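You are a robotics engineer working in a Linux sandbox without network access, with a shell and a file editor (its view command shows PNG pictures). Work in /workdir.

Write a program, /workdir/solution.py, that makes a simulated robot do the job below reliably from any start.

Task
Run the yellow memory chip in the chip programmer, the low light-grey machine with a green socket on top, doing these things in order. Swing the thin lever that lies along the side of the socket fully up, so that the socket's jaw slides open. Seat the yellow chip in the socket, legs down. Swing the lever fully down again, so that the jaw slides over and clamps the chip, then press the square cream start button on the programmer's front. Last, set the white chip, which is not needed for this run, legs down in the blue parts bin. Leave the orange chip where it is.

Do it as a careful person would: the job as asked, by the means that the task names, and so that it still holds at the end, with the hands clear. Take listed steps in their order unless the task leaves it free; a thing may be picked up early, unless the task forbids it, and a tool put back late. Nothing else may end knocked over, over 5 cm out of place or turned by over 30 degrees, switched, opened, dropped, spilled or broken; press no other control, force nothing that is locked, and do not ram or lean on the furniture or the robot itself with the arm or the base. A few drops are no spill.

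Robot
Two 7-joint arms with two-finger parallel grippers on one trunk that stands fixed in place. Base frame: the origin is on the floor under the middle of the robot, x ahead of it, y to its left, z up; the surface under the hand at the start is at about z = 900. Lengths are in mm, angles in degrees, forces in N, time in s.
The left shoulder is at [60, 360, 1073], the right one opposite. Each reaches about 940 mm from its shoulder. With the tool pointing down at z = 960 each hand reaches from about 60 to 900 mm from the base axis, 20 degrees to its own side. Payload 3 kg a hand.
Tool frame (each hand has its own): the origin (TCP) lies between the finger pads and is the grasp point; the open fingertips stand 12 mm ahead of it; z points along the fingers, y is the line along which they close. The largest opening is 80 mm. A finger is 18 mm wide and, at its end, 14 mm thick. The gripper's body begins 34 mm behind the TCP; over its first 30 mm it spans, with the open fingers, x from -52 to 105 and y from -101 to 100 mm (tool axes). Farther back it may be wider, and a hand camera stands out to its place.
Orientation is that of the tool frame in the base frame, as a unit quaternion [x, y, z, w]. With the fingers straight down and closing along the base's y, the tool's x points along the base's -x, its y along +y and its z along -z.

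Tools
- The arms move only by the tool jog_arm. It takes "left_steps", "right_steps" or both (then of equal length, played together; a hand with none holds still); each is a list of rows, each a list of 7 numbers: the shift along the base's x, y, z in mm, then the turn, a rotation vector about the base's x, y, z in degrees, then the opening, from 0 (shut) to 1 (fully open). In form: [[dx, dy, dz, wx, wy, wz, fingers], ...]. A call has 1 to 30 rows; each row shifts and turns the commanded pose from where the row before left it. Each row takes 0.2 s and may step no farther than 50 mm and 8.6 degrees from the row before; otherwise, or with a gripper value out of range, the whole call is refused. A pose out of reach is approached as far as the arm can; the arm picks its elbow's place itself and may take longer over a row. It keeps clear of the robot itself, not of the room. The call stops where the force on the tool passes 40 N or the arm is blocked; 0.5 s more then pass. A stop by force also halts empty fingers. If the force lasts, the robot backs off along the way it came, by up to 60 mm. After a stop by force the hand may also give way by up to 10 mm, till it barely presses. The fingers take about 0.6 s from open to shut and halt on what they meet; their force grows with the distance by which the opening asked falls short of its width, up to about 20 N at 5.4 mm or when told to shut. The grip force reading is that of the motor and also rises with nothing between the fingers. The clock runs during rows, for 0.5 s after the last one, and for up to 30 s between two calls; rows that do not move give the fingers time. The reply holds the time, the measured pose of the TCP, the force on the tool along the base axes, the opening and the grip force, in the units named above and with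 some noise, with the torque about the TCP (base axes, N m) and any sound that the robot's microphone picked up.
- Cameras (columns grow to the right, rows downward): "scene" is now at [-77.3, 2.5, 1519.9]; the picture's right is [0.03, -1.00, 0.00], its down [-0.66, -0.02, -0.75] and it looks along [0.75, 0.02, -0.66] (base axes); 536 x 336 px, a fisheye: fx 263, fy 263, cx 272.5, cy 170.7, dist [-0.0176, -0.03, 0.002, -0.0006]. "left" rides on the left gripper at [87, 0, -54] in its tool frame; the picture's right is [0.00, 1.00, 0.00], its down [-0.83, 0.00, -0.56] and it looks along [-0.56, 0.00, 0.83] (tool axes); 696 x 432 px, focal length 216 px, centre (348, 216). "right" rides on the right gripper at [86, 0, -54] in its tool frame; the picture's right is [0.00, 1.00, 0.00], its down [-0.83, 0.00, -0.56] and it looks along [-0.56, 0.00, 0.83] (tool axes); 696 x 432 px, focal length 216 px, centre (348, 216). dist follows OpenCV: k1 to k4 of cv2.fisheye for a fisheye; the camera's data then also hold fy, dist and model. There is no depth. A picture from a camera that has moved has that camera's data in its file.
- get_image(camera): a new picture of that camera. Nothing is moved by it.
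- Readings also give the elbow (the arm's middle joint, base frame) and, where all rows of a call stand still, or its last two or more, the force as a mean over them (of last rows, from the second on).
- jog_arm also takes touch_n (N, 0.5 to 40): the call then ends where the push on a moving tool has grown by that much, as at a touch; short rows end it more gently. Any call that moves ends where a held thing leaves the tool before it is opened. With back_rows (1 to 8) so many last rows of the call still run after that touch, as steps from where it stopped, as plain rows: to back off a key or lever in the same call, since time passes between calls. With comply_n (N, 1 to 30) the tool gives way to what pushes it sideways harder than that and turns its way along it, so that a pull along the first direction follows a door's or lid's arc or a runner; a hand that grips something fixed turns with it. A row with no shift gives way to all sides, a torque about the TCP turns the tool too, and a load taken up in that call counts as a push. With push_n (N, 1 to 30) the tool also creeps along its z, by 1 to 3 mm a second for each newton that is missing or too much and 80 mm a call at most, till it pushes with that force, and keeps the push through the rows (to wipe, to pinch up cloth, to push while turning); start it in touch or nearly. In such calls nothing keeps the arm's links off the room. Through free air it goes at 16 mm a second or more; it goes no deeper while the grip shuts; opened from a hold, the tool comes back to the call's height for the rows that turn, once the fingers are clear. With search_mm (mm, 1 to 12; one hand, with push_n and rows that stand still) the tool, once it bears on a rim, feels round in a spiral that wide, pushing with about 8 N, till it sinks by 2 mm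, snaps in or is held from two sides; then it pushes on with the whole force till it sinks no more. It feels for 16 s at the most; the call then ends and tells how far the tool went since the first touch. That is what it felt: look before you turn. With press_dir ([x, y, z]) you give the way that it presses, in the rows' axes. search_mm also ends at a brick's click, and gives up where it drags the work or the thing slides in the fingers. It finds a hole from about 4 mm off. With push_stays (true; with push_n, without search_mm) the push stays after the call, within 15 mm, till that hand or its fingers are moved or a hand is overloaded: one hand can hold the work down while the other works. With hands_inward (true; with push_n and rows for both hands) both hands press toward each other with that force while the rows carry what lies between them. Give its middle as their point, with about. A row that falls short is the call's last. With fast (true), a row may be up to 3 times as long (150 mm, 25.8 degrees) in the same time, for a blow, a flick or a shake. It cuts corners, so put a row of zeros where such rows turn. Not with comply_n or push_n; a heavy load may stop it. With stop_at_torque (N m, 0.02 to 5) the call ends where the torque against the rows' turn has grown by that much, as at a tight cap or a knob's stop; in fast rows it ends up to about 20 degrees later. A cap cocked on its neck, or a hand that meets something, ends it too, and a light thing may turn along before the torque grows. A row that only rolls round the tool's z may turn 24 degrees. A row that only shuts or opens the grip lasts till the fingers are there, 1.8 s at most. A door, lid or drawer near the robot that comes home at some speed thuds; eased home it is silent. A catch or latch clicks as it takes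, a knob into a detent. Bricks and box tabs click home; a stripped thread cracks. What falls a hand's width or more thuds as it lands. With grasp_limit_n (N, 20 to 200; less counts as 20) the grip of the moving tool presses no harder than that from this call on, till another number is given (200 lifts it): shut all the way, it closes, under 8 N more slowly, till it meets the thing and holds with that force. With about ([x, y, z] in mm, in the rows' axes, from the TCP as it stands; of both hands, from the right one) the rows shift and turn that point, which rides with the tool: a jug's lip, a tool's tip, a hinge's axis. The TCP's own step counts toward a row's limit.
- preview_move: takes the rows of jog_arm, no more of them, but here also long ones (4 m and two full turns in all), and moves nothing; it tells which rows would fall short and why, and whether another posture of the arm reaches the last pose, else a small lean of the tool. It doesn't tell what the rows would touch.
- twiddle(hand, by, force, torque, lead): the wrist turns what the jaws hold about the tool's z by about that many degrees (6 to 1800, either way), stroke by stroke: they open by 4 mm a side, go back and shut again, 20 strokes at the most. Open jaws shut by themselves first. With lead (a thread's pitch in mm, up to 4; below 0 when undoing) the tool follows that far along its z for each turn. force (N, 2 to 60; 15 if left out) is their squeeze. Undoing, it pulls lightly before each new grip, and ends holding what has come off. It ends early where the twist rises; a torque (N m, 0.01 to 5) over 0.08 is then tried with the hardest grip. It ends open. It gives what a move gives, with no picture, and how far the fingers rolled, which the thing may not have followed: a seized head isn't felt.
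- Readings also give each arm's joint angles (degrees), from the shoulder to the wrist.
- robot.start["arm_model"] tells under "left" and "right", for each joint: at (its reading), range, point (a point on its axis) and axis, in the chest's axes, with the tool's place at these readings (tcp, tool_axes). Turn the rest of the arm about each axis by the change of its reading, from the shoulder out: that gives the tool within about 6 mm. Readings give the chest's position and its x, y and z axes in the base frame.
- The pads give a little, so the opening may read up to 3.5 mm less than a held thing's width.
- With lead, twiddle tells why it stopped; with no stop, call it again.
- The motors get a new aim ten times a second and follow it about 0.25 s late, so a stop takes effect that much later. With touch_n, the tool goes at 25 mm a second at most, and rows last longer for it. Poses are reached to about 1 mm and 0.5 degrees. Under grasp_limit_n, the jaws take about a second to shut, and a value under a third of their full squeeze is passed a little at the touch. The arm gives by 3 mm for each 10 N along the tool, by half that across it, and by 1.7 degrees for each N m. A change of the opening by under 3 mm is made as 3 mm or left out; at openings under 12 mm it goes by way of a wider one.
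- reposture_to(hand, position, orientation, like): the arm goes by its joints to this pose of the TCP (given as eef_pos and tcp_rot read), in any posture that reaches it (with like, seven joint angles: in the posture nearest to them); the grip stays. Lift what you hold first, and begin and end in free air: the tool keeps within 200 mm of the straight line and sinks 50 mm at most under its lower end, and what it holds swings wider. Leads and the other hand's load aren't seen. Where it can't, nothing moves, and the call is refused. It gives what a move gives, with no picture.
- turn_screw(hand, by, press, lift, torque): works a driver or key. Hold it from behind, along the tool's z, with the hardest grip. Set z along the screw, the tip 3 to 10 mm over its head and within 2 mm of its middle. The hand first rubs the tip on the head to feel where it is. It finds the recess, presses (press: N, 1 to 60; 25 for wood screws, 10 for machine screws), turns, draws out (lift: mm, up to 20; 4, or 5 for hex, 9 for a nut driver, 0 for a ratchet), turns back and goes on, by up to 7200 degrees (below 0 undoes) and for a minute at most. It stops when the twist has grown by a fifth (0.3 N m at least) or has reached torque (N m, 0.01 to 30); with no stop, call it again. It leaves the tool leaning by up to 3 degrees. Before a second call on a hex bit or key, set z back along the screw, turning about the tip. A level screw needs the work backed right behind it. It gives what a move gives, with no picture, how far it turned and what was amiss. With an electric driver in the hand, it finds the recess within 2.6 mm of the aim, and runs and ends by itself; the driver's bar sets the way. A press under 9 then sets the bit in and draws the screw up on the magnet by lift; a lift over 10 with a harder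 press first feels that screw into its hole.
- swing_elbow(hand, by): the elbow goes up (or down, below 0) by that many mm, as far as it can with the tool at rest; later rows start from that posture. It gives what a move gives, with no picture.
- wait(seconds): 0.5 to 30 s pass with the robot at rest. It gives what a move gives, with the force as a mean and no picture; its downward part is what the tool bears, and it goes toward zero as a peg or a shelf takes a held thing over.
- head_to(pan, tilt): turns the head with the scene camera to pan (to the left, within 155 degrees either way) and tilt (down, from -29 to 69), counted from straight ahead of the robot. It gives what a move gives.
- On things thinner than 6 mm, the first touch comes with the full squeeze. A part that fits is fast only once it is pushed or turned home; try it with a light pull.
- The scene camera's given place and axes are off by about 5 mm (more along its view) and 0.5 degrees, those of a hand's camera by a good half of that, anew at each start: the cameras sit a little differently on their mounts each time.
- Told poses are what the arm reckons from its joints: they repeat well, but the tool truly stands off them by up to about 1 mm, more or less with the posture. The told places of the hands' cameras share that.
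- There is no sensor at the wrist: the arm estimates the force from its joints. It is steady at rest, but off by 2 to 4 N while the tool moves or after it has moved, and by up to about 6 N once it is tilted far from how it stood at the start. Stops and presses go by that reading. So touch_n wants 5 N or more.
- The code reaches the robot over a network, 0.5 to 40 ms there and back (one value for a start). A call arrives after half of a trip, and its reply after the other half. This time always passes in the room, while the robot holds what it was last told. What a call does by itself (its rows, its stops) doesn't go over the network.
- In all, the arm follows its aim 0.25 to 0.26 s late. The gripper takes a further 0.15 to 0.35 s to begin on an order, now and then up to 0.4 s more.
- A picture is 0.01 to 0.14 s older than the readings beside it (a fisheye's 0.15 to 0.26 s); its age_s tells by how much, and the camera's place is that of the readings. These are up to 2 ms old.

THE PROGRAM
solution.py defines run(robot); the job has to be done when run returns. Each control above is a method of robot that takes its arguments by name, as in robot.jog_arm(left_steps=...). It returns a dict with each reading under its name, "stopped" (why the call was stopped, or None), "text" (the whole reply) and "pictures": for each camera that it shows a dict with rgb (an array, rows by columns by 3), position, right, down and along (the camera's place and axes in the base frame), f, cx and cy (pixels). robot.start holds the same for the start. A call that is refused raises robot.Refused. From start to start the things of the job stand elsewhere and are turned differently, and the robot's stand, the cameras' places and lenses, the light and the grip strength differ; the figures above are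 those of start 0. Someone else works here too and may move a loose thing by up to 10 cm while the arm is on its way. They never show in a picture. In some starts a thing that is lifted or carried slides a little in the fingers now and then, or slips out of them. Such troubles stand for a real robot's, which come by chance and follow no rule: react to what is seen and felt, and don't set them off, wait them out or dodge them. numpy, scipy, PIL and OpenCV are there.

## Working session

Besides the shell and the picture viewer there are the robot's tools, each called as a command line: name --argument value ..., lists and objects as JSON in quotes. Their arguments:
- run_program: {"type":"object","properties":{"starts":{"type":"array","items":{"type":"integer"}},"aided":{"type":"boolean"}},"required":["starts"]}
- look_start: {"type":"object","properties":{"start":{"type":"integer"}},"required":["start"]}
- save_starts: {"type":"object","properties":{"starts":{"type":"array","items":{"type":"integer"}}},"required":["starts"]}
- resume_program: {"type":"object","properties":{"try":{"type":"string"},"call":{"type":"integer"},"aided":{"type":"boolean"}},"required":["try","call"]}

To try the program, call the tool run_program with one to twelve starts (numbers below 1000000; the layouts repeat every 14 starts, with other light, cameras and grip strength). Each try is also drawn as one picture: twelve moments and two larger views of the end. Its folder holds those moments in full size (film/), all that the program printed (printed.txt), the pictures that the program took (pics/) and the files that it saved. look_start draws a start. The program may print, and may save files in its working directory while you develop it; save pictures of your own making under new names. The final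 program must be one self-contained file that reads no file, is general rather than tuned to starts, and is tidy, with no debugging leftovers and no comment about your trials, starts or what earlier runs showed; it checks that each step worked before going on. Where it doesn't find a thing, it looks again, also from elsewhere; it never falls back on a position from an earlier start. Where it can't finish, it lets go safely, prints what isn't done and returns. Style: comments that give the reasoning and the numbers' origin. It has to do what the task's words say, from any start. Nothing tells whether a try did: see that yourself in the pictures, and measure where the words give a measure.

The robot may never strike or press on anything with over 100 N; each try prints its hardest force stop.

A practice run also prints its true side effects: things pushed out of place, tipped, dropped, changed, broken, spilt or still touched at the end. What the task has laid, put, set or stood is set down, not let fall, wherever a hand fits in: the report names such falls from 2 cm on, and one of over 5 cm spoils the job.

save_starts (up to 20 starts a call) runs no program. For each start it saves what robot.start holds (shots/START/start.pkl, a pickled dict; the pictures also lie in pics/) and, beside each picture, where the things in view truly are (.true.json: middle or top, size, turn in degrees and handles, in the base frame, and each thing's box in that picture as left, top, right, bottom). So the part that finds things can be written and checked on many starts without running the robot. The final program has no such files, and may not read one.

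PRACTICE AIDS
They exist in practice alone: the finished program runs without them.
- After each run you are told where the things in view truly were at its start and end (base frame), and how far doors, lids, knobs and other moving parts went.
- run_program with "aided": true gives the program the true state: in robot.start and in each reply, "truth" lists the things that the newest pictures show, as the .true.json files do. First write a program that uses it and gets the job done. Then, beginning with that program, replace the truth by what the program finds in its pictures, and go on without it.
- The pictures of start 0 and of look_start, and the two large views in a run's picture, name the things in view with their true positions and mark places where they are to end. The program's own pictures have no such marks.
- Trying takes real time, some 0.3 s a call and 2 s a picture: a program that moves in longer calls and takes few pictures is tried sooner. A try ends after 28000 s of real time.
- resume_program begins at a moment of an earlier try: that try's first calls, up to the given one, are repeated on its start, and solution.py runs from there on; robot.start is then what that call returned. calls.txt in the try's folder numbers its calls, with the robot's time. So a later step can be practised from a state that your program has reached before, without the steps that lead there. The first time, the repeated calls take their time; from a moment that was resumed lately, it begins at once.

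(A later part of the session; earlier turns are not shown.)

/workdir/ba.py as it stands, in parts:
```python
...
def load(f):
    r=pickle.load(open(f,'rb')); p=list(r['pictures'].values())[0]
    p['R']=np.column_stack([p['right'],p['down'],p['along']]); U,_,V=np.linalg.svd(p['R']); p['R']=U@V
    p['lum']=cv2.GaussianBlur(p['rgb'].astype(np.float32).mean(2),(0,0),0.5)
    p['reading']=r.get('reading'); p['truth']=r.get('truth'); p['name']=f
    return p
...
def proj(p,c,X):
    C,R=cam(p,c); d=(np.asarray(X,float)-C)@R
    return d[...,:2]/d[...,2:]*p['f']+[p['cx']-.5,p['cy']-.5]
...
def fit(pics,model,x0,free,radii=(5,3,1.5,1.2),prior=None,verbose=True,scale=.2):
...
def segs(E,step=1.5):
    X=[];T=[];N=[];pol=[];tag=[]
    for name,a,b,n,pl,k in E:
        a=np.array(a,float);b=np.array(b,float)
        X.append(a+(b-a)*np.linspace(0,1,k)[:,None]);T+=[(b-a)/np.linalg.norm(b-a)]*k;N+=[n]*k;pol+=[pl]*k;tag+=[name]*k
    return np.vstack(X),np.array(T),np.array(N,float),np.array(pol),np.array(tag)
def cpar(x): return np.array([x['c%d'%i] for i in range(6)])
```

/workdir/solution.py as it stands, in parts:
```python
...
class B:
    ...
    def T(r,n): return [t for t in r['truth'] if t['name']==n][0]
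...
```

run_program --starts '[0,3,11]' --aided true

```text
start 0: the program ran to its end; ended at 106 s after 102 calls; force stops 0; side effects: none; picture: runs/005_start0/film.png
truly, at the start (base frame, mm): boot memory chip middle [363.0, -279.0, 905.0], turned -100.0 degrees; chip socket top [743.0, -671.0, 964.0], turned -135.0 degrees; chip programmer start button middle [645.0, -664.0, 933.0], slid to -0.0 (shut 0.0, open 3.0); blank memory chip middle [658.0, 21.0, 905.0], turned -45.0 degrees; parts bin top [577.0, -169.0, 904.0], turned 12.0 degrees; rechargeable cell middle [261.0, -692.0, 907.0], turned -135.0 degrees; air nozzle middle [343.0, -746.0, 913.0], turned -135.0 degrees; rechargeable cell middle [288.0, -718.0, 907.0], turned -135.0 degrees; test memory chip middle [619.0, -343.0, 905.0], turned -135.0 degrees; cell charger start button middle [525.0, -806.0, 933.0], slid to -0.0 (shut 0.0, open 3.0); air nozzle middle [308.0, -781.0, 913.0], turned -135.0 degrees; chip eraser start button middle [755.0, -463.0, 933.0], slid to -0.0 (shut 0.0, open 3.0); socket jaw middle [749.0, -678.0, 967.0], slid to 4.3 (shut 0.0, open 4.0); cell charger middle [605.0, -816.0, 934.0], turned -45.0 degrees; resistor substrate middle [795.0, -251.0, 909.0], turned -135.0 degrees
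truly, at the end (base frame, mm): boot memory chip middle [363.0, -279.0, 905.0], turned -100.0 degrees; chip socket top [727.0, -681.0, 964.0], turned -129.0 degrees; blank memory chip middle [658.0, 21.0, 905.0], turned -45.0 degrees; parts bin top [577.0, -169.0, 904.0], turned 12.0 degrees; test memory chip middle [619.0, -343.0, 905.0], turned -135.0 degrees; resistor substrate middle [795.0, -251.0, 909.0], turned -135.0 degrees; resistor substrate middle [840.0, -206.0, 909.0], turned -135.0 degrees; black work tray top [863.0, -184.0, 903.0], turned -135.0 degrees; resistor substrate middle [885.0, -161.0, 909.0], turned -135.0 degrees; chip eraser start button middle [755.0, -463.0, 933.0], slid to -0.0 (shut 0.0, open 3.0); resistor substrate middle [931.0, -116.0, 909.0], turned -135.0 degrees; eraser drawer middle [840.0, -465.0, 973.0], slid to 0.0 (shut 0.0, open 115.0); lockout tag middle [969.0, 262.0, 904.0], turned -135.0 degrees
truly, parts that move: chip programmer start button slides from 0 (shut) to 3 (open) mm: -0 at the start, -0 to -0 on the way, -0 at the end; cell charger start button slides from 0 (shut) to 3 (open) mm: -0 at the start, -0 to -0 on the way, -0 at the end; chip eraser start button slides from 0 (shut) to 3 (open) mm: -0 at the start, -0 to -0 on the way, -0 at the end; socket jaw slides from 0 (shut) to 4 (open) mm: 4.3 at the start, 4.3 to 4.3 on the way, 4.3 at the end; eraser drawer slides from 0 (shut) to 115 (open) mm: 0 at the start, 0 to 0 on the way, 0 at the end; socket lever turns from 0 (shut) to 85 (open) degrees: 85 at the start, 85 to 85 on the way, 85 at the end; resistance tester start button slides from 0 (shut) to 3 (open) mm: -0 at the start, -0 to -0 on the way, -0 at the end
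5  -59. ] -100.0 0 [900.0, 909.0]
 r t52.8 at [-77.8  -1.4 112.8] err [-17.8  -1.4  -7.2] [-4.9 -3.8  6.2] F [1.1 0.8 0.8] w 79.6 0.1  
 r t53.9 at [-128.3  -30.9   33.4] err [-18.3  -0.9  -6.6] [-5.5 -3.1  5.8] F [1.3 0.8 1.6] w 79.6 0.0  
     b0 socket lever 85.0
     b0 boot memory chip [-545.9    8.5  -59. ] -100.0 0 [900.0, 909.0]
 r t57.0 at [-132.6  -65.    -6.6] err [-17.6  -1.   -6.6] [-6.5 -2.   5.4] F [ 2.1  3.1 -0.4] w 79.6 0.0  
     b1 socket lever 85.0
     b1 boot memory chip [-545.9    8.5  -59. ] -100.0 0 [900.0, 909.0]
 r t60.4 at [-178.5   -1.6  113.8] err [-18.5  -1.6  -6.2] [-4.6 -3.9  6.2] F [0.4 0.8 0.8] w 79.6 0.0  
 r t62.7 at [-563.9    6.9   78.5] err [-18.   -1.6  -7.5] [-4.8 -3.7  6.2] F [1.4 2.5 2.3] w 79.6 0.1  
 r t63.6 at [-564.8    6.9    8.9] err [-18.9  -1.6  -7.1] [-4.7 -3.5  6.2] F [0.5 1.1 0. ] w 79.6 0.0  
     c0 boot memory chip [-545.9    8.5  -59. ] -100.0 0 [900.0, 909.0]
 r t67.3 at [-564.3    7.5  -40.9] err [-18.4  -1.   -6.9] [-1.2 -5.8  6.3] F [0.8 0.8 0.8] w 79.6 0.0  
     c1 boot memory chip [-545.9    8.5  -59. ] -100.0 0 [900.0, 909.0]
 r t72.2 at [-564.2    7.7  -40.7] err [-18.3  -0.8  -6.7] [-5.8  0.8  6.2] F [1.1 2.5 0.5] w 79.6 0.0  
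     c2 boot memory chip [-545.9    8.5  -59. ] -100.0 0 [900.0, 909.0]
 r t77.9 at [-550.4   20.6  -40.8] err [-18.7  -2.   -6.8] [ 3.3 -4.9  6.5] F [-0.1  1.7  0.3] w 79.6 0.1  
     c3 boot memory chip [-545.9    8.5  -59. ] -100.0 0 [900.0, 909.0]
 r t82.5 at [-564.7    6.4  -30.6] err [-18.8  -2.1  -6.6] [ 5.9 -0.7  6.2] F [-2.2  0.9  1. ] w 79.6 0.1  
     c4 boot memory chip [-545.9    8.5  -59. ] -100.0 0 [900.0, 909.0]
 r t87.6 at [-564.6    6.2   80.2] err [-18.7  -2.3  -5.8] [-0.8 -5.9  6.1] F [0.  0.1 0.5] w 79.6 0.1  
 l t89.3 at [-716.9  515.3  185.8] err [ 0.1  0.5 -0.2] [-0.2 -0.  -0.1] F [ 0.6 -0.5  1.4] w 80.0 0.1  
 r t91.2 at [-490.9  235.3   73.6] err [-18.5  -2.3  -6.4] [-0.8 -5.7  6.2] F [0.1 0.9 1.4] w 79.6 0.0  
     n0 boot memory chip [-545.9    8.5  -59. ] -100.0 0 [900.0, 909.0]
 r t95.7 at [-490.8  235.8   44.1] err [-18.5  -1.8  -5.9] [ 5.2 -2.6  6.3] F [0.5 1.3 1.3] w 79.6 0.0  
     n1 boot memory chip [-545.9    8.5  -59. ] -100.0 0 [900.0, 909.0]
 r t101.6 at [-490.9  236.2   44.2] err [-18.5  -1.4  -5.8] [-5.3 -2.6  6. ] F [-0.4  1.8  0.6] w 79.6 0.2  
     n2 boot memory chip [-545.9    8.5  -59. ] -100.0 0 [900.0, 909.0]
 r t105.8 at [-491.5  235.7  134. ] err [-19.2  -1.9  -6. ] [-0.6 -6.2  6.3] F [ 0.7  1.1 -0.3] w 79.6 0.0

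start 3: the program ran to its end; ended at 112 s after 102 calls; force stops 0; side effects: none; picture: runs/005_start3/film.png
truly, at the start (base frame, mm): socket lever middle [695.0, -682.0, 972.0], turned to 85.0 degrees (shut 0.0, open 85.0); boot memory chip middle [354.0, -283.0, 905.0], turned -135.0 degrees; chip socket top [742.0, -672.0, 964.0], turned -135.0 degrees; chip programmer start button middle [645.0, -665.0, 933.0], slid to -0.0 (shut 0.0, open 3.0); blank memory chip middle [658.0, 21.0, 905.0], turned -45.0 degrees; parts bin top [617.0, -164.0, 904.0], turned -126.0 degrees; circuit board middle [209.0, -803.0, 905.0], turned -135.0 degrees; rechargeable cell middle [261.0, -692.0, 907.0], turned -135.0 degrees; rechargeable cell middle [288.0, -718.0, 907.0], turned -135.0 degrees; air nozzle middle [308.0, -781.0, 913.0], turned -135.0 degrees; air nozzle middle [343.0, -746.0, 913.0], turned -135.0 degrees; ultrasonic bath start button middle [312.0, -905.0, 933.0], slid to -0.0 (shut 0.0, open 3.0); flux brush middle [283.0, -877.0, 905.0], turned -135.0 degrees; sponge middle [110.0, -951.0, 916.0]; bath cup middle [417.0, -926.0, 1001.0], turned -45.0 degrees; ultrasonic bath middle [417.0, -926.0, 954.0], turned -45.0 degrees
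truly, at the end (base frame, mm): socket lever middle [683.0, -694.0, 972.0], turned to 85.0 degrees (shut 0.0, open 85.0); boot memory chip middle [354.0, -283.0, 905.0], turned -135.0 degrees; chip socket top [729.0, -680.0, 964.0], turned -130.0 degrees; chip programmer start button middle [631.0, -681.0, 933.0], slid to -0.0 (shut 0.0, open 3.0); blank memory chip middle [658.0, 21.0, 905.0], turned -45.0 degrees; parts bin top [617.0, -164.0, 904.0], turned -126.0 degrees; test memory chip middle [619.0, -343.0, 905.0], turned -135.0 degrees; resistor substrate middle [795.0, -252.0, 909.0], turned -135.0 degrees; resistor substrate middle [840.0, -206.0, 909.0], turned -135.0 degrees; black work tray top [863.0, -184.0, 903.0], turned -135.0 degrees; resistor substrate middle [885.0, -161.0, 909.0], turned -135.0 degrees; resistor substrate middle [931.0, -116.0, 909.0], turned -135.0 degrees; chip eraser start button middle [754.0, -463.0, 933.0], slid to -0.0 (shut 0.0, open 3.0); eraser drawer middle [840.0, -465.0, 973.0], slid to 0.0 (shut 0.0, open 115.0); lockout tag middle [969.0, 261.0, 904.0], turned -135.0 degrees; trim stage start button middle [1009.0, -53.0, 933.0], slid to -0.0 (shut 0.0, open 3.0)
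truly, parts that move: socket lever turns from 0 (shut) to 85 (open) degrees: 85 at the start, 85 to 85 on the way, 85 at the end; chip programmer start button slides from 0 (shut) to 3 (open) mm: -0 at the start, -0 to -0 on the way, -0 at the end; ultrasonic bath start button slides from 0 (shut) to 3 (open) mm: -0 at the start, -0 to -0 on the way, -0 at the end; socket jaw slides from 0 (shut) to 4 (open) mm: 4.3 at the start, 4.3 to 4.3 on the way, 4.3 at the end; chip eraser start button slides from 0 (shut) to 3 (open) mm: -0 at the start, -0 to -0 on the way, -0 at the end; eraser drawer slides from 0 (shut) to 115 (open) mm: 0 at the start, 0 to 0 on the way, 0 at the end; cell charger start button slides from 0 (shut) to 3 (open) mm: -0 at the start, -0 to -0 on the way, -0 at the end; trim stage start button slides from 0 (shut) to 3 (open) mm: -0 at the start, -0 to -0 on the way, -0 at the end
80.0 0.1  
     b0 socket lever 85.0
     b0 boot memory chip [-549.4    0.7  -59. ] -135.0 0 [900.0, 909.0]
 r t61.8 at [-132.9  -64.7   -7.1] err [-17.9  -0.7  -7.1] [-6.5 -1.7  5.3] F [0.6 1.8 0.2] w 80.0 0.0  
     b1 socket lever 85.0
     b1 boot memory chip [-549.4    0.7  -59. ] -135.0 0 [900.0, 909.0]
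 r t65.2 at [-177.7   -0.1  113.4] err [-17.7  -0.1  -6.6] [-4.5 -3.6  6.4] F [ 0.   0.3 -0.8] w 80.0 0.0  
 r t67.5 at [-566.8    0.7   78.3] err [-17.4  -0.   -7.7] [-4.7 -3.8  6.3] F [ 0.4  1.1 -0.8] w 80.0 0.1  
 r t68.4 at [-566.8    0.4    8.7] err [-17.4  -0.3  -7.3] [-4.4 -3.5  6.3] F [-1.6 -0.4  0.5] w 80.0 0.1  
     c0 socket lever 85.0
     c0 boot memory chip [-549.4    0.7  -59. ] -135.0 0 [900.0, 909.0]
 r t72.2 at [-567.     0.8  -41.2] err [-17.6   0.1  -7.2] [-1.4 -5.8  6.3] F [-1.2 -0.8  0. ] w 80.0 0.0  
     c1 socket lever 85.0
     c1 boot memory chip [-549.4    0.7  -59. ] -135.0 0 [900.0, 909.0]
 r t77.1 at [-566.5    0.4  -41.1] err [-17.1  -0.3  -7.1] [-5.8  0.4  5.8] F [ 0.2  0.8 -0.9] w 80.0 0.1  
     c2 socket lever 85.0
     c2 boot memory chip [-549.4    0.7  -59. ] -135.0 0 [900.0, 909.0]
 r t82.9 at [-553.9   14.4  -40.9] err [-18.7  -0.4  -6.9] [ 3.3 -4.8  6.2] F [-0.2  2.3 -1. ] w 80.0 0.1  
     c3 socket lever 85.0
     c3 boot memory chip [-549.4    0.7  -59. ] -135.0 0 [900.0, 909.0]
 r t87.5 at [-567.7   -0.4  -30.6] err [-18.3  -1.1  -6.6] [ 6.  -0.7  6.3] F [-0.7  1.3 -0.6] w 80.0 0.0  
     c4 socket lever 85.0
     c4 boot memory chip [-549.4    0.7  -59. ] -135.0 0 [900.0, 909.0]
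 r t92.7 at [-567.6    0.4   79.3] err [-18.2  -0.4  -6.7] [-0.6 -6.2  6.2] F [-0.  -1.1 -1. ] w 80.0 0.1  
 l t94.8 at [-716.2  516.   186. ] err [ 0.8 -0.2  0. ] [-0.2  0.1 -0.1] F [ 0.6 -1.4 -0.7] w 80.0 0.1  
 r t96.9 at [-465.9  270.5   74.1] err [-18.3  -0.4  -5.9] [-0.7 -6.   6.5] F [-0.9  0.5 -1.1] w 80.0 0.1  
     n0 socket lever 85.0
     n0 boot memory chip [-549.4    0.7  -59. ] -135.0 0 [900.0, 909.0]
 r t101.3 at [-465.8  270.3   43.8] err [-18.2  -0.5  -6.2] [ 5.4 -2.5  6.5] F [-1.1  0.8  0.3] w 80.0 0.0  
     n1 socket lever 85.0
     n1 boot memory chip [-549.4    0.7  -59. ] -135.0 0 [900.0, 909.0]
 r t107.4 at [-465.6  270.3   43.9] err [-18.   -0.6  -6.1] [-5.4 -2.7  6.3] F [-0.6 -0.7  0.2] w 80.0 0.0  
     n2 socket lever 85.0
     n2 boot memory chip [-549.4    0.7  -59. ] -135.0 0 [900.0, 909.0]
 r t111.6 at [-465.9  269.9  132.7] err [-18.3  -0.9  -7.3] [-0.8 -6.   6.4] F [-0.4  0.5 -0.9] w 80.0 0.0

start 11: the program ran to its end; ended at 109 s after 102 calls; force stops 0; side effects: none; picture: runs/005_start11/film.png
truly, at the start (base frame, mm): socket lever middle [660.0, -717.0, 972.0], turned to 85.0 degrees (shut 0.0, open 85.0); boot memory chip middle [313.0, -296.0, 905.0], turned -140.0 degrees; chip socket top [707.0, -707.0, 964.0], turned -135.0 degrees; chip programmer start button middle [610.0, -700.0, 933.0], slid to -0.0 (shut 0.0, open 3.0); blank memory chip middle [622.0, -14.0, 905.0], turned -45.0 degrees; parts bin top [463.0, -314.0, 904.0], turned 56.0 degrees; test memory chip middle [584.0, -378.0, 905.0], turned -135.0 degrees; chip eraser start button middle [719.0, -498.0, 933.0], slid to -0.0 (shut 0.0, open 3.0)
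truly, at the end (base frame, mm): socket lever middle [660.0, -717.0, 972.0], turned to 85.0 degrees (shut 0.0, open 85.0); chip socket top [707.0, -707.0, 964.0], turned -135.0 degrees; chip programmer start button middle [610.0, -700.0, 933.0], slid to -0.0 (shut 0.0, open 3.0); blank memory chip middle [622.0, -14.0, 905.0], turned -45.0 degrees; parts bin top [469.0, -315.0, 904.0], turned 57.0 degrees; test memory chip middle [584.0, -378.0, 905.0], turned -135.0 degrees; resistor substrate middle [760.0, -287.0, 909.0], turned -135.0 degrees; chip eraser start button middle [719.0, -498.0, 933.0], slid to -0.0 (shut 0.0, open 3.0); lockout tag middle [934.0, 226.0, 904.0], turned -135.0 degrees; resistor substrate middle [805.0, -242.0, 909.0], turned -135.0 degrees; eraser drawer middle [805.0, -500.0, 973.0], slid to 0.0 (shut 0.0, open 115.0); black work tray top [827.0, -219.0, 903.0], turned -135.0 degrees
truly, parts that move: socket lever turns from 0 (shut) to 85 (open) degrees: 85 at the start, 85 to 85 on the way, 85 at the end; chip programmer start button slides from 0 (shut) to 3 (open) mm: -0 at the start, -0 to -0 on the way, -0 at the end; chip eraser start button slides from 0 (shut) to 3 (open) mm: -0 at the start, -0 to -0 on the way, -0 at the end; socket jaw slides from 0 (shut) to 4 (open) mm: 4.3 at the start, 4.3 to 4.3 on the way, 4.3 at the end; eraser drawer slides from 0 (shut) to 115 (open) mm: 0 at the start, 0 to 0 on the way, 0 at the end; cell charger start button slides from 0 (shut) to 3 (open) mm: -0 at the start, -0 to -0 on the way, -0 at the end; resistance tester start button slides from 0 (shut) to 3 (open) mm: -0 at the start, -0 to -0 on the way, -0 at the end
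1.7  3.6] F [-1.2  0.4  1.5] w 79.8 0.1  
     b0 socket lever 85.0
     b0 boot memory chip [-569.2   12.   -59. ] -140.0 0 [900.0, 909.0]
 r t58.7 at [-126.2  -64.    -4.2] err [-11.2   0.   -4.2] [-4.1 -1.4  3.1] F [-2.8  0.6 -0.1] w 79.8 0.0  
     b1 socket lever 85.0
     b1 boot memory chip [-569.2   12.   -59. ] -140.0 0 [900.0, 909.0]
 r t62.1 at [-171.    -0.2  115.3] err [-11.   -0.2  -4.7] [-2.8 -2.1  3.9] F [-2.1 -1.7 -2.6] w 79.8 0.0  
 r t64.7 at [-579.8   11.5   81. ] err [-10.6  -0.6  -5. ] [-2.8 -2.1  3.9] F [-1.6 -0.8 -0.7] w 79.8 0.1  
 r t66.0 at [-580.8   11.9   11.6] err [-11.6  -0.1  -4.4] [-3.  -2.1  4. ] F [-1.  -1.4 -0.1] w 79.8 0.2  
     c0 boot memory chip [-569.2   12.   -59. ] -140.0 0 [900.0, 909.0]
 r t69.5 at [-579.9   13.2  -24.8] err [-10.7   1.2   9.2] [-1.1 -3.2 -6.2] F [-2.4 -0.6  1.1] w 79.8 0.1  ['right hand out of reach, approached as far as the arm can: row 5 (row 5: joint 2, 4 at its end (1 is at the shoulder); short by 5.0 mm and 3.0 degrees)']
     c1 boot memory chip [-569.2   12.   -59. ] -140.0 0 [900.0, 909.0]
 r t74.3 at [-579.5   12.9  -25. ] err [-10.3   0.8   9. ] [-3.2  1.  -6.6] F [-2.   0.  -0.3] w 79.8 0.1  
     c2 boot memory chip [-569.2   12.   -59. ] -140.0 0 [900.0, 909.0]
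 r t80.8 at [-566.8   26.2  -25.1] err [-11.7  -0.    8.9] [ 0.1 -3.9 -5.9] F [-4.4 -0.8  0.8] w 79.8 0.1  
     c3 boot memory chip [-569.2   12.   -59. ] -140.0 0 [900.0, 909.0]
 r t85.4 at [-580.7   12.3  -14.6] err [-11.5   0.3   9.4] [ 3.3  0.8 -6. ] F [-2.8 -1.2  1.1] w 79.8 0.0  
     c4 boot memory chip [-569.2   12.   -59. ] -140.0 0 [900.0, 909.0]
 r t90.5 at [-580.5   11.3   95.3] err [-11.3  -0.7   9.3] [-0.9 -3.7 -6.3] F [-1.2 -1.6  0.3] w 79.8 0.1  
 l t93.0 at [-716.5  565.   186.4] err [ 0.5 -0.6  0.4] [0. 0. 0.] F [-0.8  0.8  0.7] w 80.1 0.1  
 r t94.3 at [-462.2  104.9   89.7] err [-11.8  -0.5   9.7] [-0.9 -3.3 -6.1] F [-3.3 -0.9  2.7] w 79.8 0.0  
     n0 socket lever 85.0
     n0 boot memory chip [-569.2   12.   -59. ] -140.0 0 [900.0, 909.0]
 r t98.7 at [-462.6  105.2   59.6] err [-12.2  -0.1   9.6] [ 2.7 -1.7 -6. ] F [-2.6 -0.9  0.6] w 79.8 0.1  
     n1 boot memory chip [-569.2   12.   -59. ] -140.0 0 [900.0, 909.0]
 r t104.6 at [-462.2  105.7   60. ] err [-11.8   0.4  10. ] [-3.5 -1.  -6.4] F [-1.8  0.1  0.3] w 79.8 0.0  
     n2 boot memory chip [-569.2   12.   -59. ] -140.0 0 [900.0, 909.0]
 r t108.8 at [-462.   105.   149.5] err [-11.5  -0.4   9.5] [-0.7 -3.3 -5.8] F [-3.   0.4  0.8] w 79.8 0.1
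```

```bash
cd /workdir/runs/005_start0; grep "^ [rl] " printed.txt | head -17 | cut -c1-330
```

```text
 r t1.9 at [-60.5  -0.6 159.7] err [-0.5 -0.6 -0.3] [ 0.   0.1 -0. ] F [-0.6  1.6  0.7] w 80.0 0.0  
 r t3.2 at [-9.8 -0.6 69.6] err [ 0.2 -0.6 -0.4] [-0.1  0.   0.1] F [0.6 0.6 0.5] w 80.0 0.1  
 r t6.0 at [ 5.   0.2 37. ] err [0.  0.2 2. ] [-0.2 -0.3 -0.3] F [-0.9  1.1  2.8] w 80.0 0.1  
 r t9.0 at [22.4 -0.8 42.8] err [-17.6  -0.8  -7.2] [-4.3 -3.9  6.1] F [-0.8 -0.2  1. ] w 80.0 0.2  ['right hand out of reach, approached as far as the arm can: row 2 (row 2: the arm is stretched; short by 6.0 mm and 3.0 degrees)']
 r t12.9 at [-42.9  -1.1  37.8] err [-17.9  -1.1  -7.2] [-5.4 -3.1  5.9] F [ 0.7  1.8 -0.7] w 80.0 0.0  
 r t17.1 at [-18.2 -20.3  37.4] err [-18.2  -0.3  -7.6] [-5.7  0.5  6.1] F [-0.2  1.5  0.8] w 80.0 0.1  
 r t20.9 at [-17.6  -0.6  33.2] err [-17.6  -0.6  -6.8] [-4.1  4.2  6.1] F [-0.1  2.5  0.4] w 80.0 0.0  
 r t23.9 at [-17.5 -30.5  48.5] err [-17.5  -0.5  -6.5] [-4.9  3.   6.3] F [0.5 1.2 0.5] w 80.0 0.0  
 r t28.7 at [-17.7  -0.8  63. ] err [-17.7  -0.8  -7. ] [-4.4 -3.8  6.3] F [0.4 0.5 0.6] w 80.0 0.0  
 r t30.4 at [-17.9  19.3  43.3] err [-17.9  -0.7  -6.7] [-0.7 -5.6  6.5] F [-0.1 -0.5  1.6] w 80.0 0.1  
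 r t34.2 at [-17.6  -1.1  33.7] err [-17.6  -1.1  -6.3] [ 3.4 -4.5  6.5] F [ 1.6 -0.6  1.1] w 80.0 0.0  
 r t37.3 at [-17.4   9.6  43.2] err [-17.4  -0.4  -6.8] [ 3.  -5.5  5.7] F [-1.3 -0.   1.1] w 80.0 0.0  
 r t42.3 at [-18.1  -1.   63.2] err [-18.1  -1.   -6.8] [-4.8 -3.5  5.9] F [-0.4  1.5  0.9] w 80.0 0.0  
 r t43.2 at [26.7 -1.  15.9] err [-18.3  -1.   -6.1] [-4.7 -3.5  6.3] F [-0.2  1.6  1.7] w 80.0 0.1  
 r t46.4 at [26.1  2.5 15.7] err [-18.9   2.5  -6.3] [-4.6 -3.8  6.3] F [1.  8.1 0.9] w 41.2 2.4  
 r t49.5 at [27.  -1.3 15.8] err [-18.   -1.3  -6.2] [-4.7 -3.8  6.2] F [0.8 1.4 0.7] w 0.0 10.5  
 r t52.8 at [-77.8  -1.4 112.8] err [-17.8  -1.4  -7.2] [-4.9 -3.8  6.2] F [1.1 0.8 0.8] w 79.6 0.1  
```

```bash
cd /workdir; cat > cal1.py <<'E'
from sock import *
import sys
out={}
for st,S in ((0,(742.6,-671.5)),(3,(742.4,-671.7)),(11,(707.2,-706.9))):
    pics=[load(f'runs/005_start{st}/{n}.pkl') for n in 's0 s1 s1b s2 s3 s4 s5 s6 s7 s8 s9'.split()]
    for p in pics: p['grp']='0'
    p=pics[0]; Rt=Rot.from_quat(p['reading']['right_tcp_rot']).as_matrix()
    print('mount',Rt.T@(p['position']-p['reading']['right_eef_pos']),(Rt.T@p['R']).round(3).tolist(),p['f'],p['cx'],p['cy'])
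    x=dict(x0=S[0],y0=S[1],z=969,yaw0=-45,a=18,b=27,H=4,pa=10,pb=19,sw=0,**{'c%d'%i:0 for i in range(6)})
    pr={**{'c%d'%i:(0,3 if i<3 else .3) for i in range(6)}}
    x=fit(pics,sockmodel,x,['x0','y0','z','yaw0','c0','c1','c2'],radii=(7,5,3),prior={**pr,'z':(969,.3)},verbose=0)
    x=fit(pics,sockmodel,x,list(x),radii=(2,1.5,1.2,1.2),prior=pr,verbose=2)
    out[st]=x
pickle.dump(out,open('cal.pkl','wb'))
E
python3 cal1.py
```

```text
mount [ 85.09   0.58 -53.87] [[-0.0, -0.828, -0.561], [1.0, -0.0, -0.0], [0.0, -0.561, 0.828]] 216.0 348.0 216.0
{'x0': 743.96, 'y0': -671.53, 'z': 968.32, 'yaw0': -44.51, 'a': 18.12, 'b': 27.53, 'H': 4.33, 'pa': 10.37, 'pb': 19.6, 'sw': 0.16, 'c0': 0.24, 'c1': 1.56, 'c2': -0.92, 'c3': -0.04, 'c4': 0.48, 'c5': -0.4}
ns/005_start0/s0.pkl 82 / 82 mad 0.19 Bt:0.07 Fb:0.41 Fe:0.24 Lt:-0.02 Rt:-0.47
ns/005_start0/s1.pkl 79 / 82 mad 0.12 Bt:0.11 Fb:-0.02 Fe:-0.27 Lt:0.04 Rt:-0.34
s/005_start0/s1b.pkl 81 / 82 mad 0.15 Bt:0.08 Fb:-0.04 Fe:-0.33 Lt:0.01 Rt:-0.33
ns/005_start0/s2.pkl 81 / 82 mad 0.09 Bt:0.03 Fb:0.05 Fe:-0.01 Lt:-0.17 Rt:0.09
ns/005_start0/s3.pkl 86 / 86 mad 0.19 Bt:-0.07 Fb:-0.27 Fe:-0.12 Lt:0.40 pL:0.01
ns/005_start0/s4.pkl 75 / 76 mad 0.11 Bt:0.09 Fb:0.04 Fe:-0.02 Rt:0.14 pR:0.07
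ns/005_start0/s5.pkl 75 / 75 mad 0.16 Bt:-0.03 Lb:0.27 Le:0.14 Rt:-0.36 pR:0.14 pF:0.93
ns/005_start0/s6.pkl 40 / 40 mad 0.14 Bt:-0.11 Rt:-0.06 pR:0.30
ns/005_start0/s7.pkl 86 / 86 mad 0.16 Bt:0.31 Fb:0.03 Fe:-0.08 Lt:-0.08 pL:-0.21
ns/005_start0/s8.pkl 65 / 65 mad 0.11 Bt:-0.01 Lt:-0.14 pL:-0.18 Rb:-0.01 Re:0.63 pF:-0.12
ns/005_start0/s9.pkl 89 / 89 mad 0.11 Bt:-0.11 Ft:0.02 Lt:-0.16 pL:-0.20 Rb:-0.11 Re:0.57 pF:0.09
mount [ 85.77   1.02 -53.9 ] [[0.001, -0.828, -0.561], [1.0, 0.001, 0.0], [0.0, -0.561, 0.828]] 216.0 348.0 216.0
{'x0': 743.13, 'y0': -671.23, 'z': 968.69, 'yaw0': -44.99, 'a': 18.1, 'b': 27.57, 'H': 4.77, 'pa': 10.08, 'pb': 19.6, 'sw': 0.29, 'c0': -1.09, 'c1': -2.04, 'c2': 0.24, 'c3': -0.42, 'c4': -0.18, 'c5': 0.17}
ns/005_start3/s0.pkl 81 / 82 mad 0.14 Bt:0.22 Fb:0.09 Fe:0.27 Lt:-0.09 Rt:-0.22
ns/005_start3/s1.pkl 80 / 82 mad 0.28 Bt:0.19 Fb:-0.19 Fe:-0.71 Lt:-0.20 Rt:-0.10
s/005_start3/s1b.pkl 81 / 82 mad 0.28 Bt:0.23 Fb:-0.19 Fe:-0.71 Lt:-0.13 Rt:-0.12
ns/005_start3/s2.pkl 82 / 82 mad 0.16 Bt:-0.10 Fb:0.14 Fe:0.13 Lt:0.21 Rt:-0.20
ns/005_start3/s3.pkl 85 / 86 mad 0.13 Bt:-0.07 Fb:-0.26 Fe:-0.03 Lt:-0.08 pL:-0.27
ns/005_start3/s4.pkl 73 / 76 mad 0.20 Bt:0.28 Fb:0.02 Fe:-0.33 Rt:0.27 pR:0.17
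ns/005_start3/s5.pkl 75 / 75 mad 0.17 Bt:0.02 Lb:0.32 Le:0.25 Rt:-0.28 pR:-0.23 pF:0.20
ns/005_start3/s6.pkl 43 / 43 mad 0.09 Bt:-0.08 Rt:0.08 pR:0.06 pF:0.14
ns/005_start3/s7.pkl 92 / 101 mad 0.15 Bt:-0.07 Fb:0.35 Fe:-0.13 Lt:0.07 pL:-0.02 Rb:0.21 Re:0.74 pF:-0.10
ns/005_start3/s8.pkl 89 / 89 mad 0.19 Bt:-0.29 Ft:0.13 Lt:0.01 pL:0.21 Rb:0.10 Re:-0.05 pF:-0.41
ns/005_start3/s9.pkl 87 / 89 mad 0.11 Bt:0.08 Ft:-0.04 Lt:-0.01 pL:-0.19 Rb:0.05 Re:0.67 pF:-0.87
mount [ 86.38  -1.04 -53.26] [[0.001, -0.828, -0.561], [1.0, -0.0, 0.002], [-0.002, -0.561, 0.828]] 216.0 348.0 216.0
{'x0': 706.0, 'y0': -708.18, 'z': 970.24, 'yaw0': -45.08, 'a': 18.0, 'b': 27.48, 'H': 3.97, 'pa': 10.11, 'pb': 19.69, 'sw': 0.02, 'c0': -1.11, 'c1': 0.43, 'c2': 1.42, 'c3': -0.25, 'c4': -0.23, 'c5': -0.12}
s/005_start11/s0.pkl 81 / 82 mad 0.16 Bt:0.02 Fb:0.25 Fe:0.06 Lt:-0.02 Rt:0.46
s/005_start11/s1.pkl 77 / 82 mad 0.19 Bt:-0.20 Fb:0.20 Fe:0.03 Lt:0.22 Rt:0.10
/005_start11/s1b.pkl 77 / 82 mad 0.18 Bt:-0.24 Fb:0.15 Fe:0.05 Lt:0.30 Rt:0.00
s/005_start11/s2.pkl 68 / 82 mad 0.25 Bt:0.27 Fb:-0.16 Fe:-0.12 Lt:-0.80
s/005_start11/s3.pkl 75 / 76 mad 0.36 Bt:-0.05 Fb:-0.44 Fe:-0.15 Lt:0.87
s/005_start11/s4.pkl 72 / 76 mad 0.11 Bt:0.05 Fb:-0.05 Fe:-0.02 Rt:0.07 pR:-0.13
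s/005_start11/s5.pkl 75 / 75 mad 0.18 Bt:-0.06 Lb:-0.10 Le:-0.09 Rt:0.19 pR:0.49 pF:0.77
s/005_start11/s6.pkl 40 / 40 mad 0.11 Bt:-0.01 Rt:-0.47 pR:-0.22
s/005_start11/s7.pkl 80 / 86 mad 0.11 Bt:0.33 Fb:-0.02 Fe:-0.00 Lt:-0.05 pL:0.08
s/005_start11/s8.pkl 88 / 89 mad 0.12 Bt:0.05 Ft:-0.07 Lt:-0.14 pL:0.22 Rb:-0.01 Re:0.27 pF:-0.01
s/005_start11/s9.pkl 89 / 89 mad 0.14 Bt:-0.17 Ft:-0.07 Lt:-0.13 pL:0.01 Rb:-0.68 Re:0.23 pF:-0.58
```

```bash
cd /workdir; python3 - <<'E'
from ba import *
p=load('runs/005_start3/s1.pkl'); L=p['rgb'].astype(float).mean(2)
# lid front edge: subpixel row per column
col=L[:,330]; g=np.abs(np.diff(col)); r0=np.argmax(g[:200]); print(r0)
out=[]
for c in range(310,350):
    seg=L[r0-5:r0+7,c]; g=np.abs(np.diff(seg)); i=g.argmax(); w=g[max(i-1,0):i+2]; out.append(r0-5+(w*np.arange(max(i-1,0),i+2)[:len(w)]).sum()/w.sum())
print(np.array(out))
ims=[]
for st,n in ((0,'f0'),(3,'s2'),(11,'s1')):
    im=load(f'runs/005_start{st}/{n}.pkl')['rgb'][::-1,::-1]
    ims.append(np.hstack([cv2.resize(im[85:170,x:x+80],None,fx=6,fy=6,interpolation=cv2.INTER_NEAREST) for x in (200,416)]))
cv2.imwrite('pics/v.png',np.vstack(ims[:2])[:,:,::-1])
E
```

```text
101
[100.13 100.28 100.43 100.67 100.67 100.64 100.7  100.72 100.9  100.95 100.99 100.92 100.88 100.8  100.79 100.77 100.7  100.75 100.98 101.22 101.28 101.16
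 101.66 101.79 101.91 101.94 101.96 101.91 101.9  101.82 101.92 101.97 102.02 101.8  101.66 101.68 101.75 101.91 102.06 102.15]
```

View /workdir/pics/v.png

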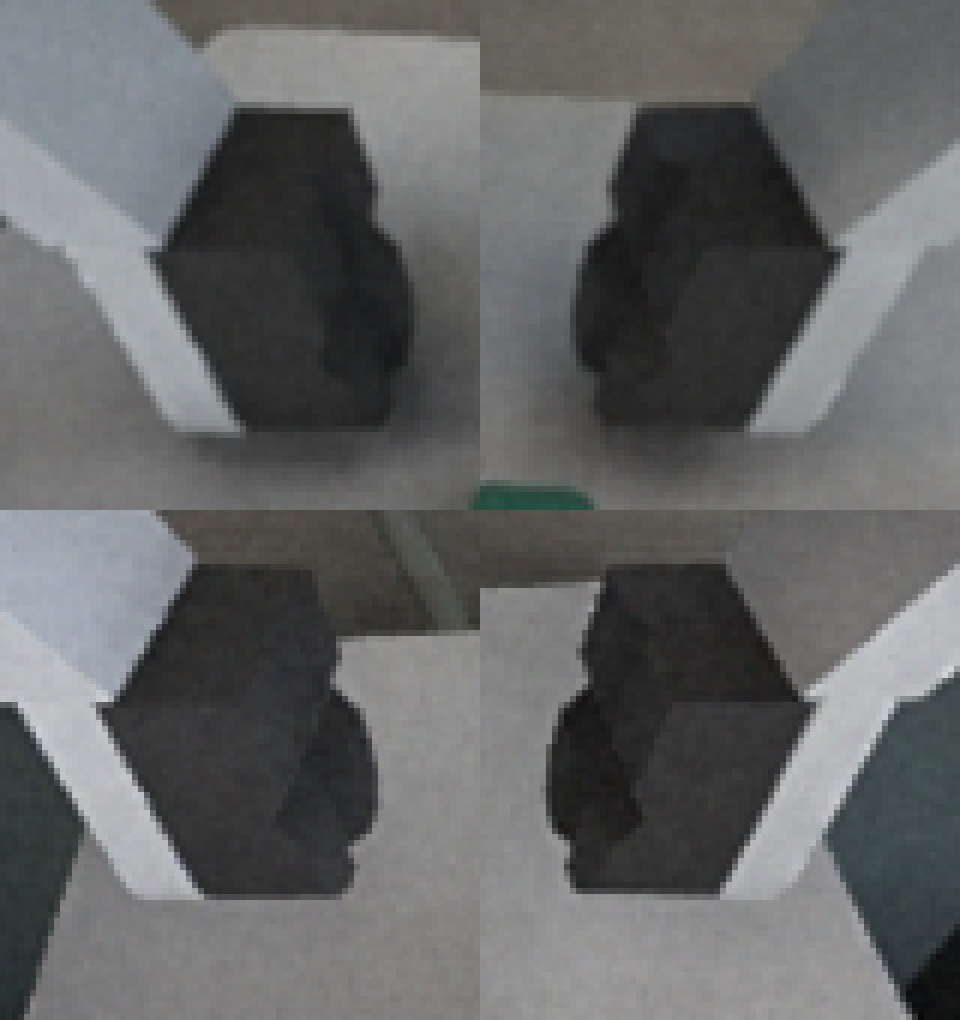

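```bash
cd /workdir; cat > cal2.py <<'E'
from sock import *
cal=pickle.load(open('cal.pkl','rb'))
def fingermodel(p,x,xv):
    c=cpar(x); rd=p['reading']; h=p.get('hand','right')
    O=np.array(rd[h+'_eef_pos']); R=Rot.from_quat(rd[h+'_tcp_rot']).as_matrix(); w=rd[h+'_grip_width']/2
    E=[]
    for s,nm in ((1,'p'),(-1,'m')):
        y=s*(w+x['yb'])+x['dy']
        E.append((nm+'F',[x['xf'],y,x['zt']+2],[x['xf'],y,10.5],[0,s,0],1,24))
        E.append((nm+'T',[x['xf']-2.5,y+s*x['dt'],x['zt']],[-7,y+s*x['dt'],x['zt']],[0,s,0],1,20))
        E.append((nm+'tip',[x['xf'],y-s*1,x['ze']],[x['xf'],y-s*6,x['ze']],[0,0,1],1,4))
        E.append((nm+'far',[x['xb'],y-s*1,x['zt']],[x['xb'],y-s*6,x['zt']],[-1,0,0],1,4))
    X,T,N,pol,tag=segs(E)
    return c,O+X@R.T,T@R.T,N@R.T,pol,x['sw'],tag
if __name__=='__main__':
  for st in cal:
    pics=[load(f'runs/005_start{st}/{n}.pkl') for n in 's1 s3 s5 s8 f0 f2'.split()]
    x=dict(cal[st]); x.update(yb=8,xf=9,zt=-3,dy=0,dt=0,ze=12,xb=-9)
    x=fit(pics,fingermodel,x,['yb','xf','zt','dy','dt','ze','xb'],radii=(4,3,2,1.2),verbose=2)
    x=dict(cal[st]); x.update(yb=8,xf=9,zt=-3,dy=0,dt=0,ze=12,xb=-9)
E
python3 cal2.py
```

```text
{'yb': 8.02, 'xf': 10.47, 'zt': -6.76, 'dy': 0.83, 'dt': -1.24, 'ze': 8.41, 'xb': -6.39}
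ns/005_start0/s1.pkl 78 / 104 mad 0.67 pF:-0.71 pT:-0.75 ptip:0.39 pfar:0.49 mF:1.04 mT:0.05 mfar:-0.70
ns/005_start0/s3.pkl 73 / 104 mad 0.21 pF:0.12 ptip:-0.01 mF:-0.72 mT:0.14 mtip:0.04 mfar:1.12
ns/005_start0/s5.pkl 63 / 104 mad 0.81 pF:-0.03 pT:-0.84 mF:-1.27 mT:-0.64 mtip:-0.27 mfar:0.42
ns/005_start0/s8.pkl 14 / 104 mad 0.36 ptip:-0.23 pfar:1.09 mF:-1.13 mT:-0.44 mtip:0.95 mfar:-0.20
ns/005_start0/f0.pkl 95 / 104 mad 0.28 pF:0.02 pT:0.32 ptip:0.12 pfar:0.88 mF:0.12 mT:-0.46 mtip:0.94 mfar:-0.35
ns/005_start0/f2.pkl 96 / 104 mad 0.13 pF:0.02 pT:-0.06 ptip:-0.05 pfar:-0.19 mF:-0.03 mT:0.07 mtip:-1.04 mfar:-0.31
{'yb': 8.25, 'xf': 10.88, 'zt': -6.89, 'dy': 1.05, 'dt': -1.31, 'ze': 8.18, 'xb': -0.68}
ns/005_start3/s1.pkl 90 / 104 mad 0.31 pF:-0.55 pT:-0.67 ptip:-0.48 pfar:-0.47 mF:0.07 mT:-0.02 mtip:0.02 mfar:0.01
ns/005_start3/s3.pkl 88 / 104 mad 0.17 pF:-0.06 pT:-0.16 ptip:0.77 pfar:-0.08 mF:0.19 mT:-0.02 mtip:0.11 mfar:-0.05
ns/005_start3/s5.pkl 44 / 104 mad 0.93 pF:0.01 pT:1.19 ptip:-0.88 mT:-1.04 mtip:-1.06
ns/005_start3/s8.pkl 6 / 104 mad 0.68 ptip:0.70 pfar:0.17 mtip:0.69
ns/005_start3/f0.pkl 89 / 104 mad 0.30 pF:-0.09 pT:0.46 ptip:0.11 pfar:1.04 mF:-0.04 mT:0.41 mtip:-0.43 mfar:1.06
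ns/005_start3/f2.pkl 85 / 104 mad 0.27 pF:0.43 pT:0.67 ptip:-0.29 mF:-0.19 mT:-0.14
{'yb': 7.91, 'xf': 10.98, 'zt': -7.54, 'dy': -1.19, 'dt': -1.28, 'ze': 13.08, 'xb': 0.17}
s/005_start11/s1.pkl 38 / 104 mad 0.19 pF:0.23 mF:0.14
s/005_start11/s3.pkl 41 / 104 mad 0.58 pF:-0.82 ptip:0.27 mF:-0.01 mfar:1.14
s/005_start11/s5.pkl 19 / 104 mad 0.08 pF:0.13 mfar:-0.03
s/005_start11/s8.pkl 2 / 104 mad 1.05 pF:1.31 ptip:0.80
s/005_start11/f0.pkl 41 / 104 mad 0.45 pF:-0.54 mF:-0.14 mtip:1.08
s/005_start11/f2.pkl 79 / 104 mad 0.09 pF:-0.05 pT:0.01 ptip:-0.08 mF:0.06 mT:-0.00
```

```bash
cd /workdir; python3 - <<'E'
from cal2 import *
rows=[]
for st in (0,3,11):
  ims=[]
  for n in ('s1','s5','s8'):
    p=load(f'runs/005_start{st}/{n}.pkl'); x=dict(cal[st]); x.update(yb=8,xf=9,zt=-3,dy=0,dt=0,ze=12,xb=-9)
    c,X,*_=fingermodel(p,x,None); q=proj(p,c,X)
    rd=p['reading'];Rt=Rot.from_quat(rd['right_tcp_rot']).as_matrix()
    print(st,n,Rt.T@(p['position']-rd['right_eef_pos']),rd['right_grip_width'],(Rt.T@p['R'])[:,2])
    im=cv2.resize(p['rgb'][260:345,200:496],None,fx=4,fy=4,interpolation=cv2.INTER_CUBIC)
    for a in q: cv2.circle(im,(int((a[0]-200+.5)*4),int((a[1]-260+.5)*4)),1,(255,0,0),-1)
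    ims.append(np.hstack([im[:,:280],im[:,-280:]]))
  rows.append(np.hstack(ims))
cv2.imwrite('pics/v.png',np.vstack(rows)[:,:,::-1])
E
```

```text
0 s1 [ 85.18   1.   -53.76] 80.0 [-0.56 -0.    0.83]
0 s5 [ 86.86   0.77 -53.64] 80.0 [-0.56 -0.    0.83]
0 s8 [ 85.61  -1.09 -53.45] 80.0 [-0.56 -0.    0.83]
3 s1 [ 86.     1.21 -53.86] 80.0 [-0.56  0.    0.83]
3 s5 [ 87.23   0.11 -53.88] 80.0 [-0.56  0.    0.83]
3 s8 [ 85.42  -0.35 -53.6 ] 80.0 [-0.56  0.    0.83]
11 s1 [ 86.5   -1.37 -53.52] 80.1 [-0.56  0.    0.83]
11 s5 [ 85.25  -0.39 -53.65] 80.1 [-0.56 -0.    0.83]
11 s8 [ 87.41   0.31 -53.41] 80.1 [-0.56  0.    0.83]
```

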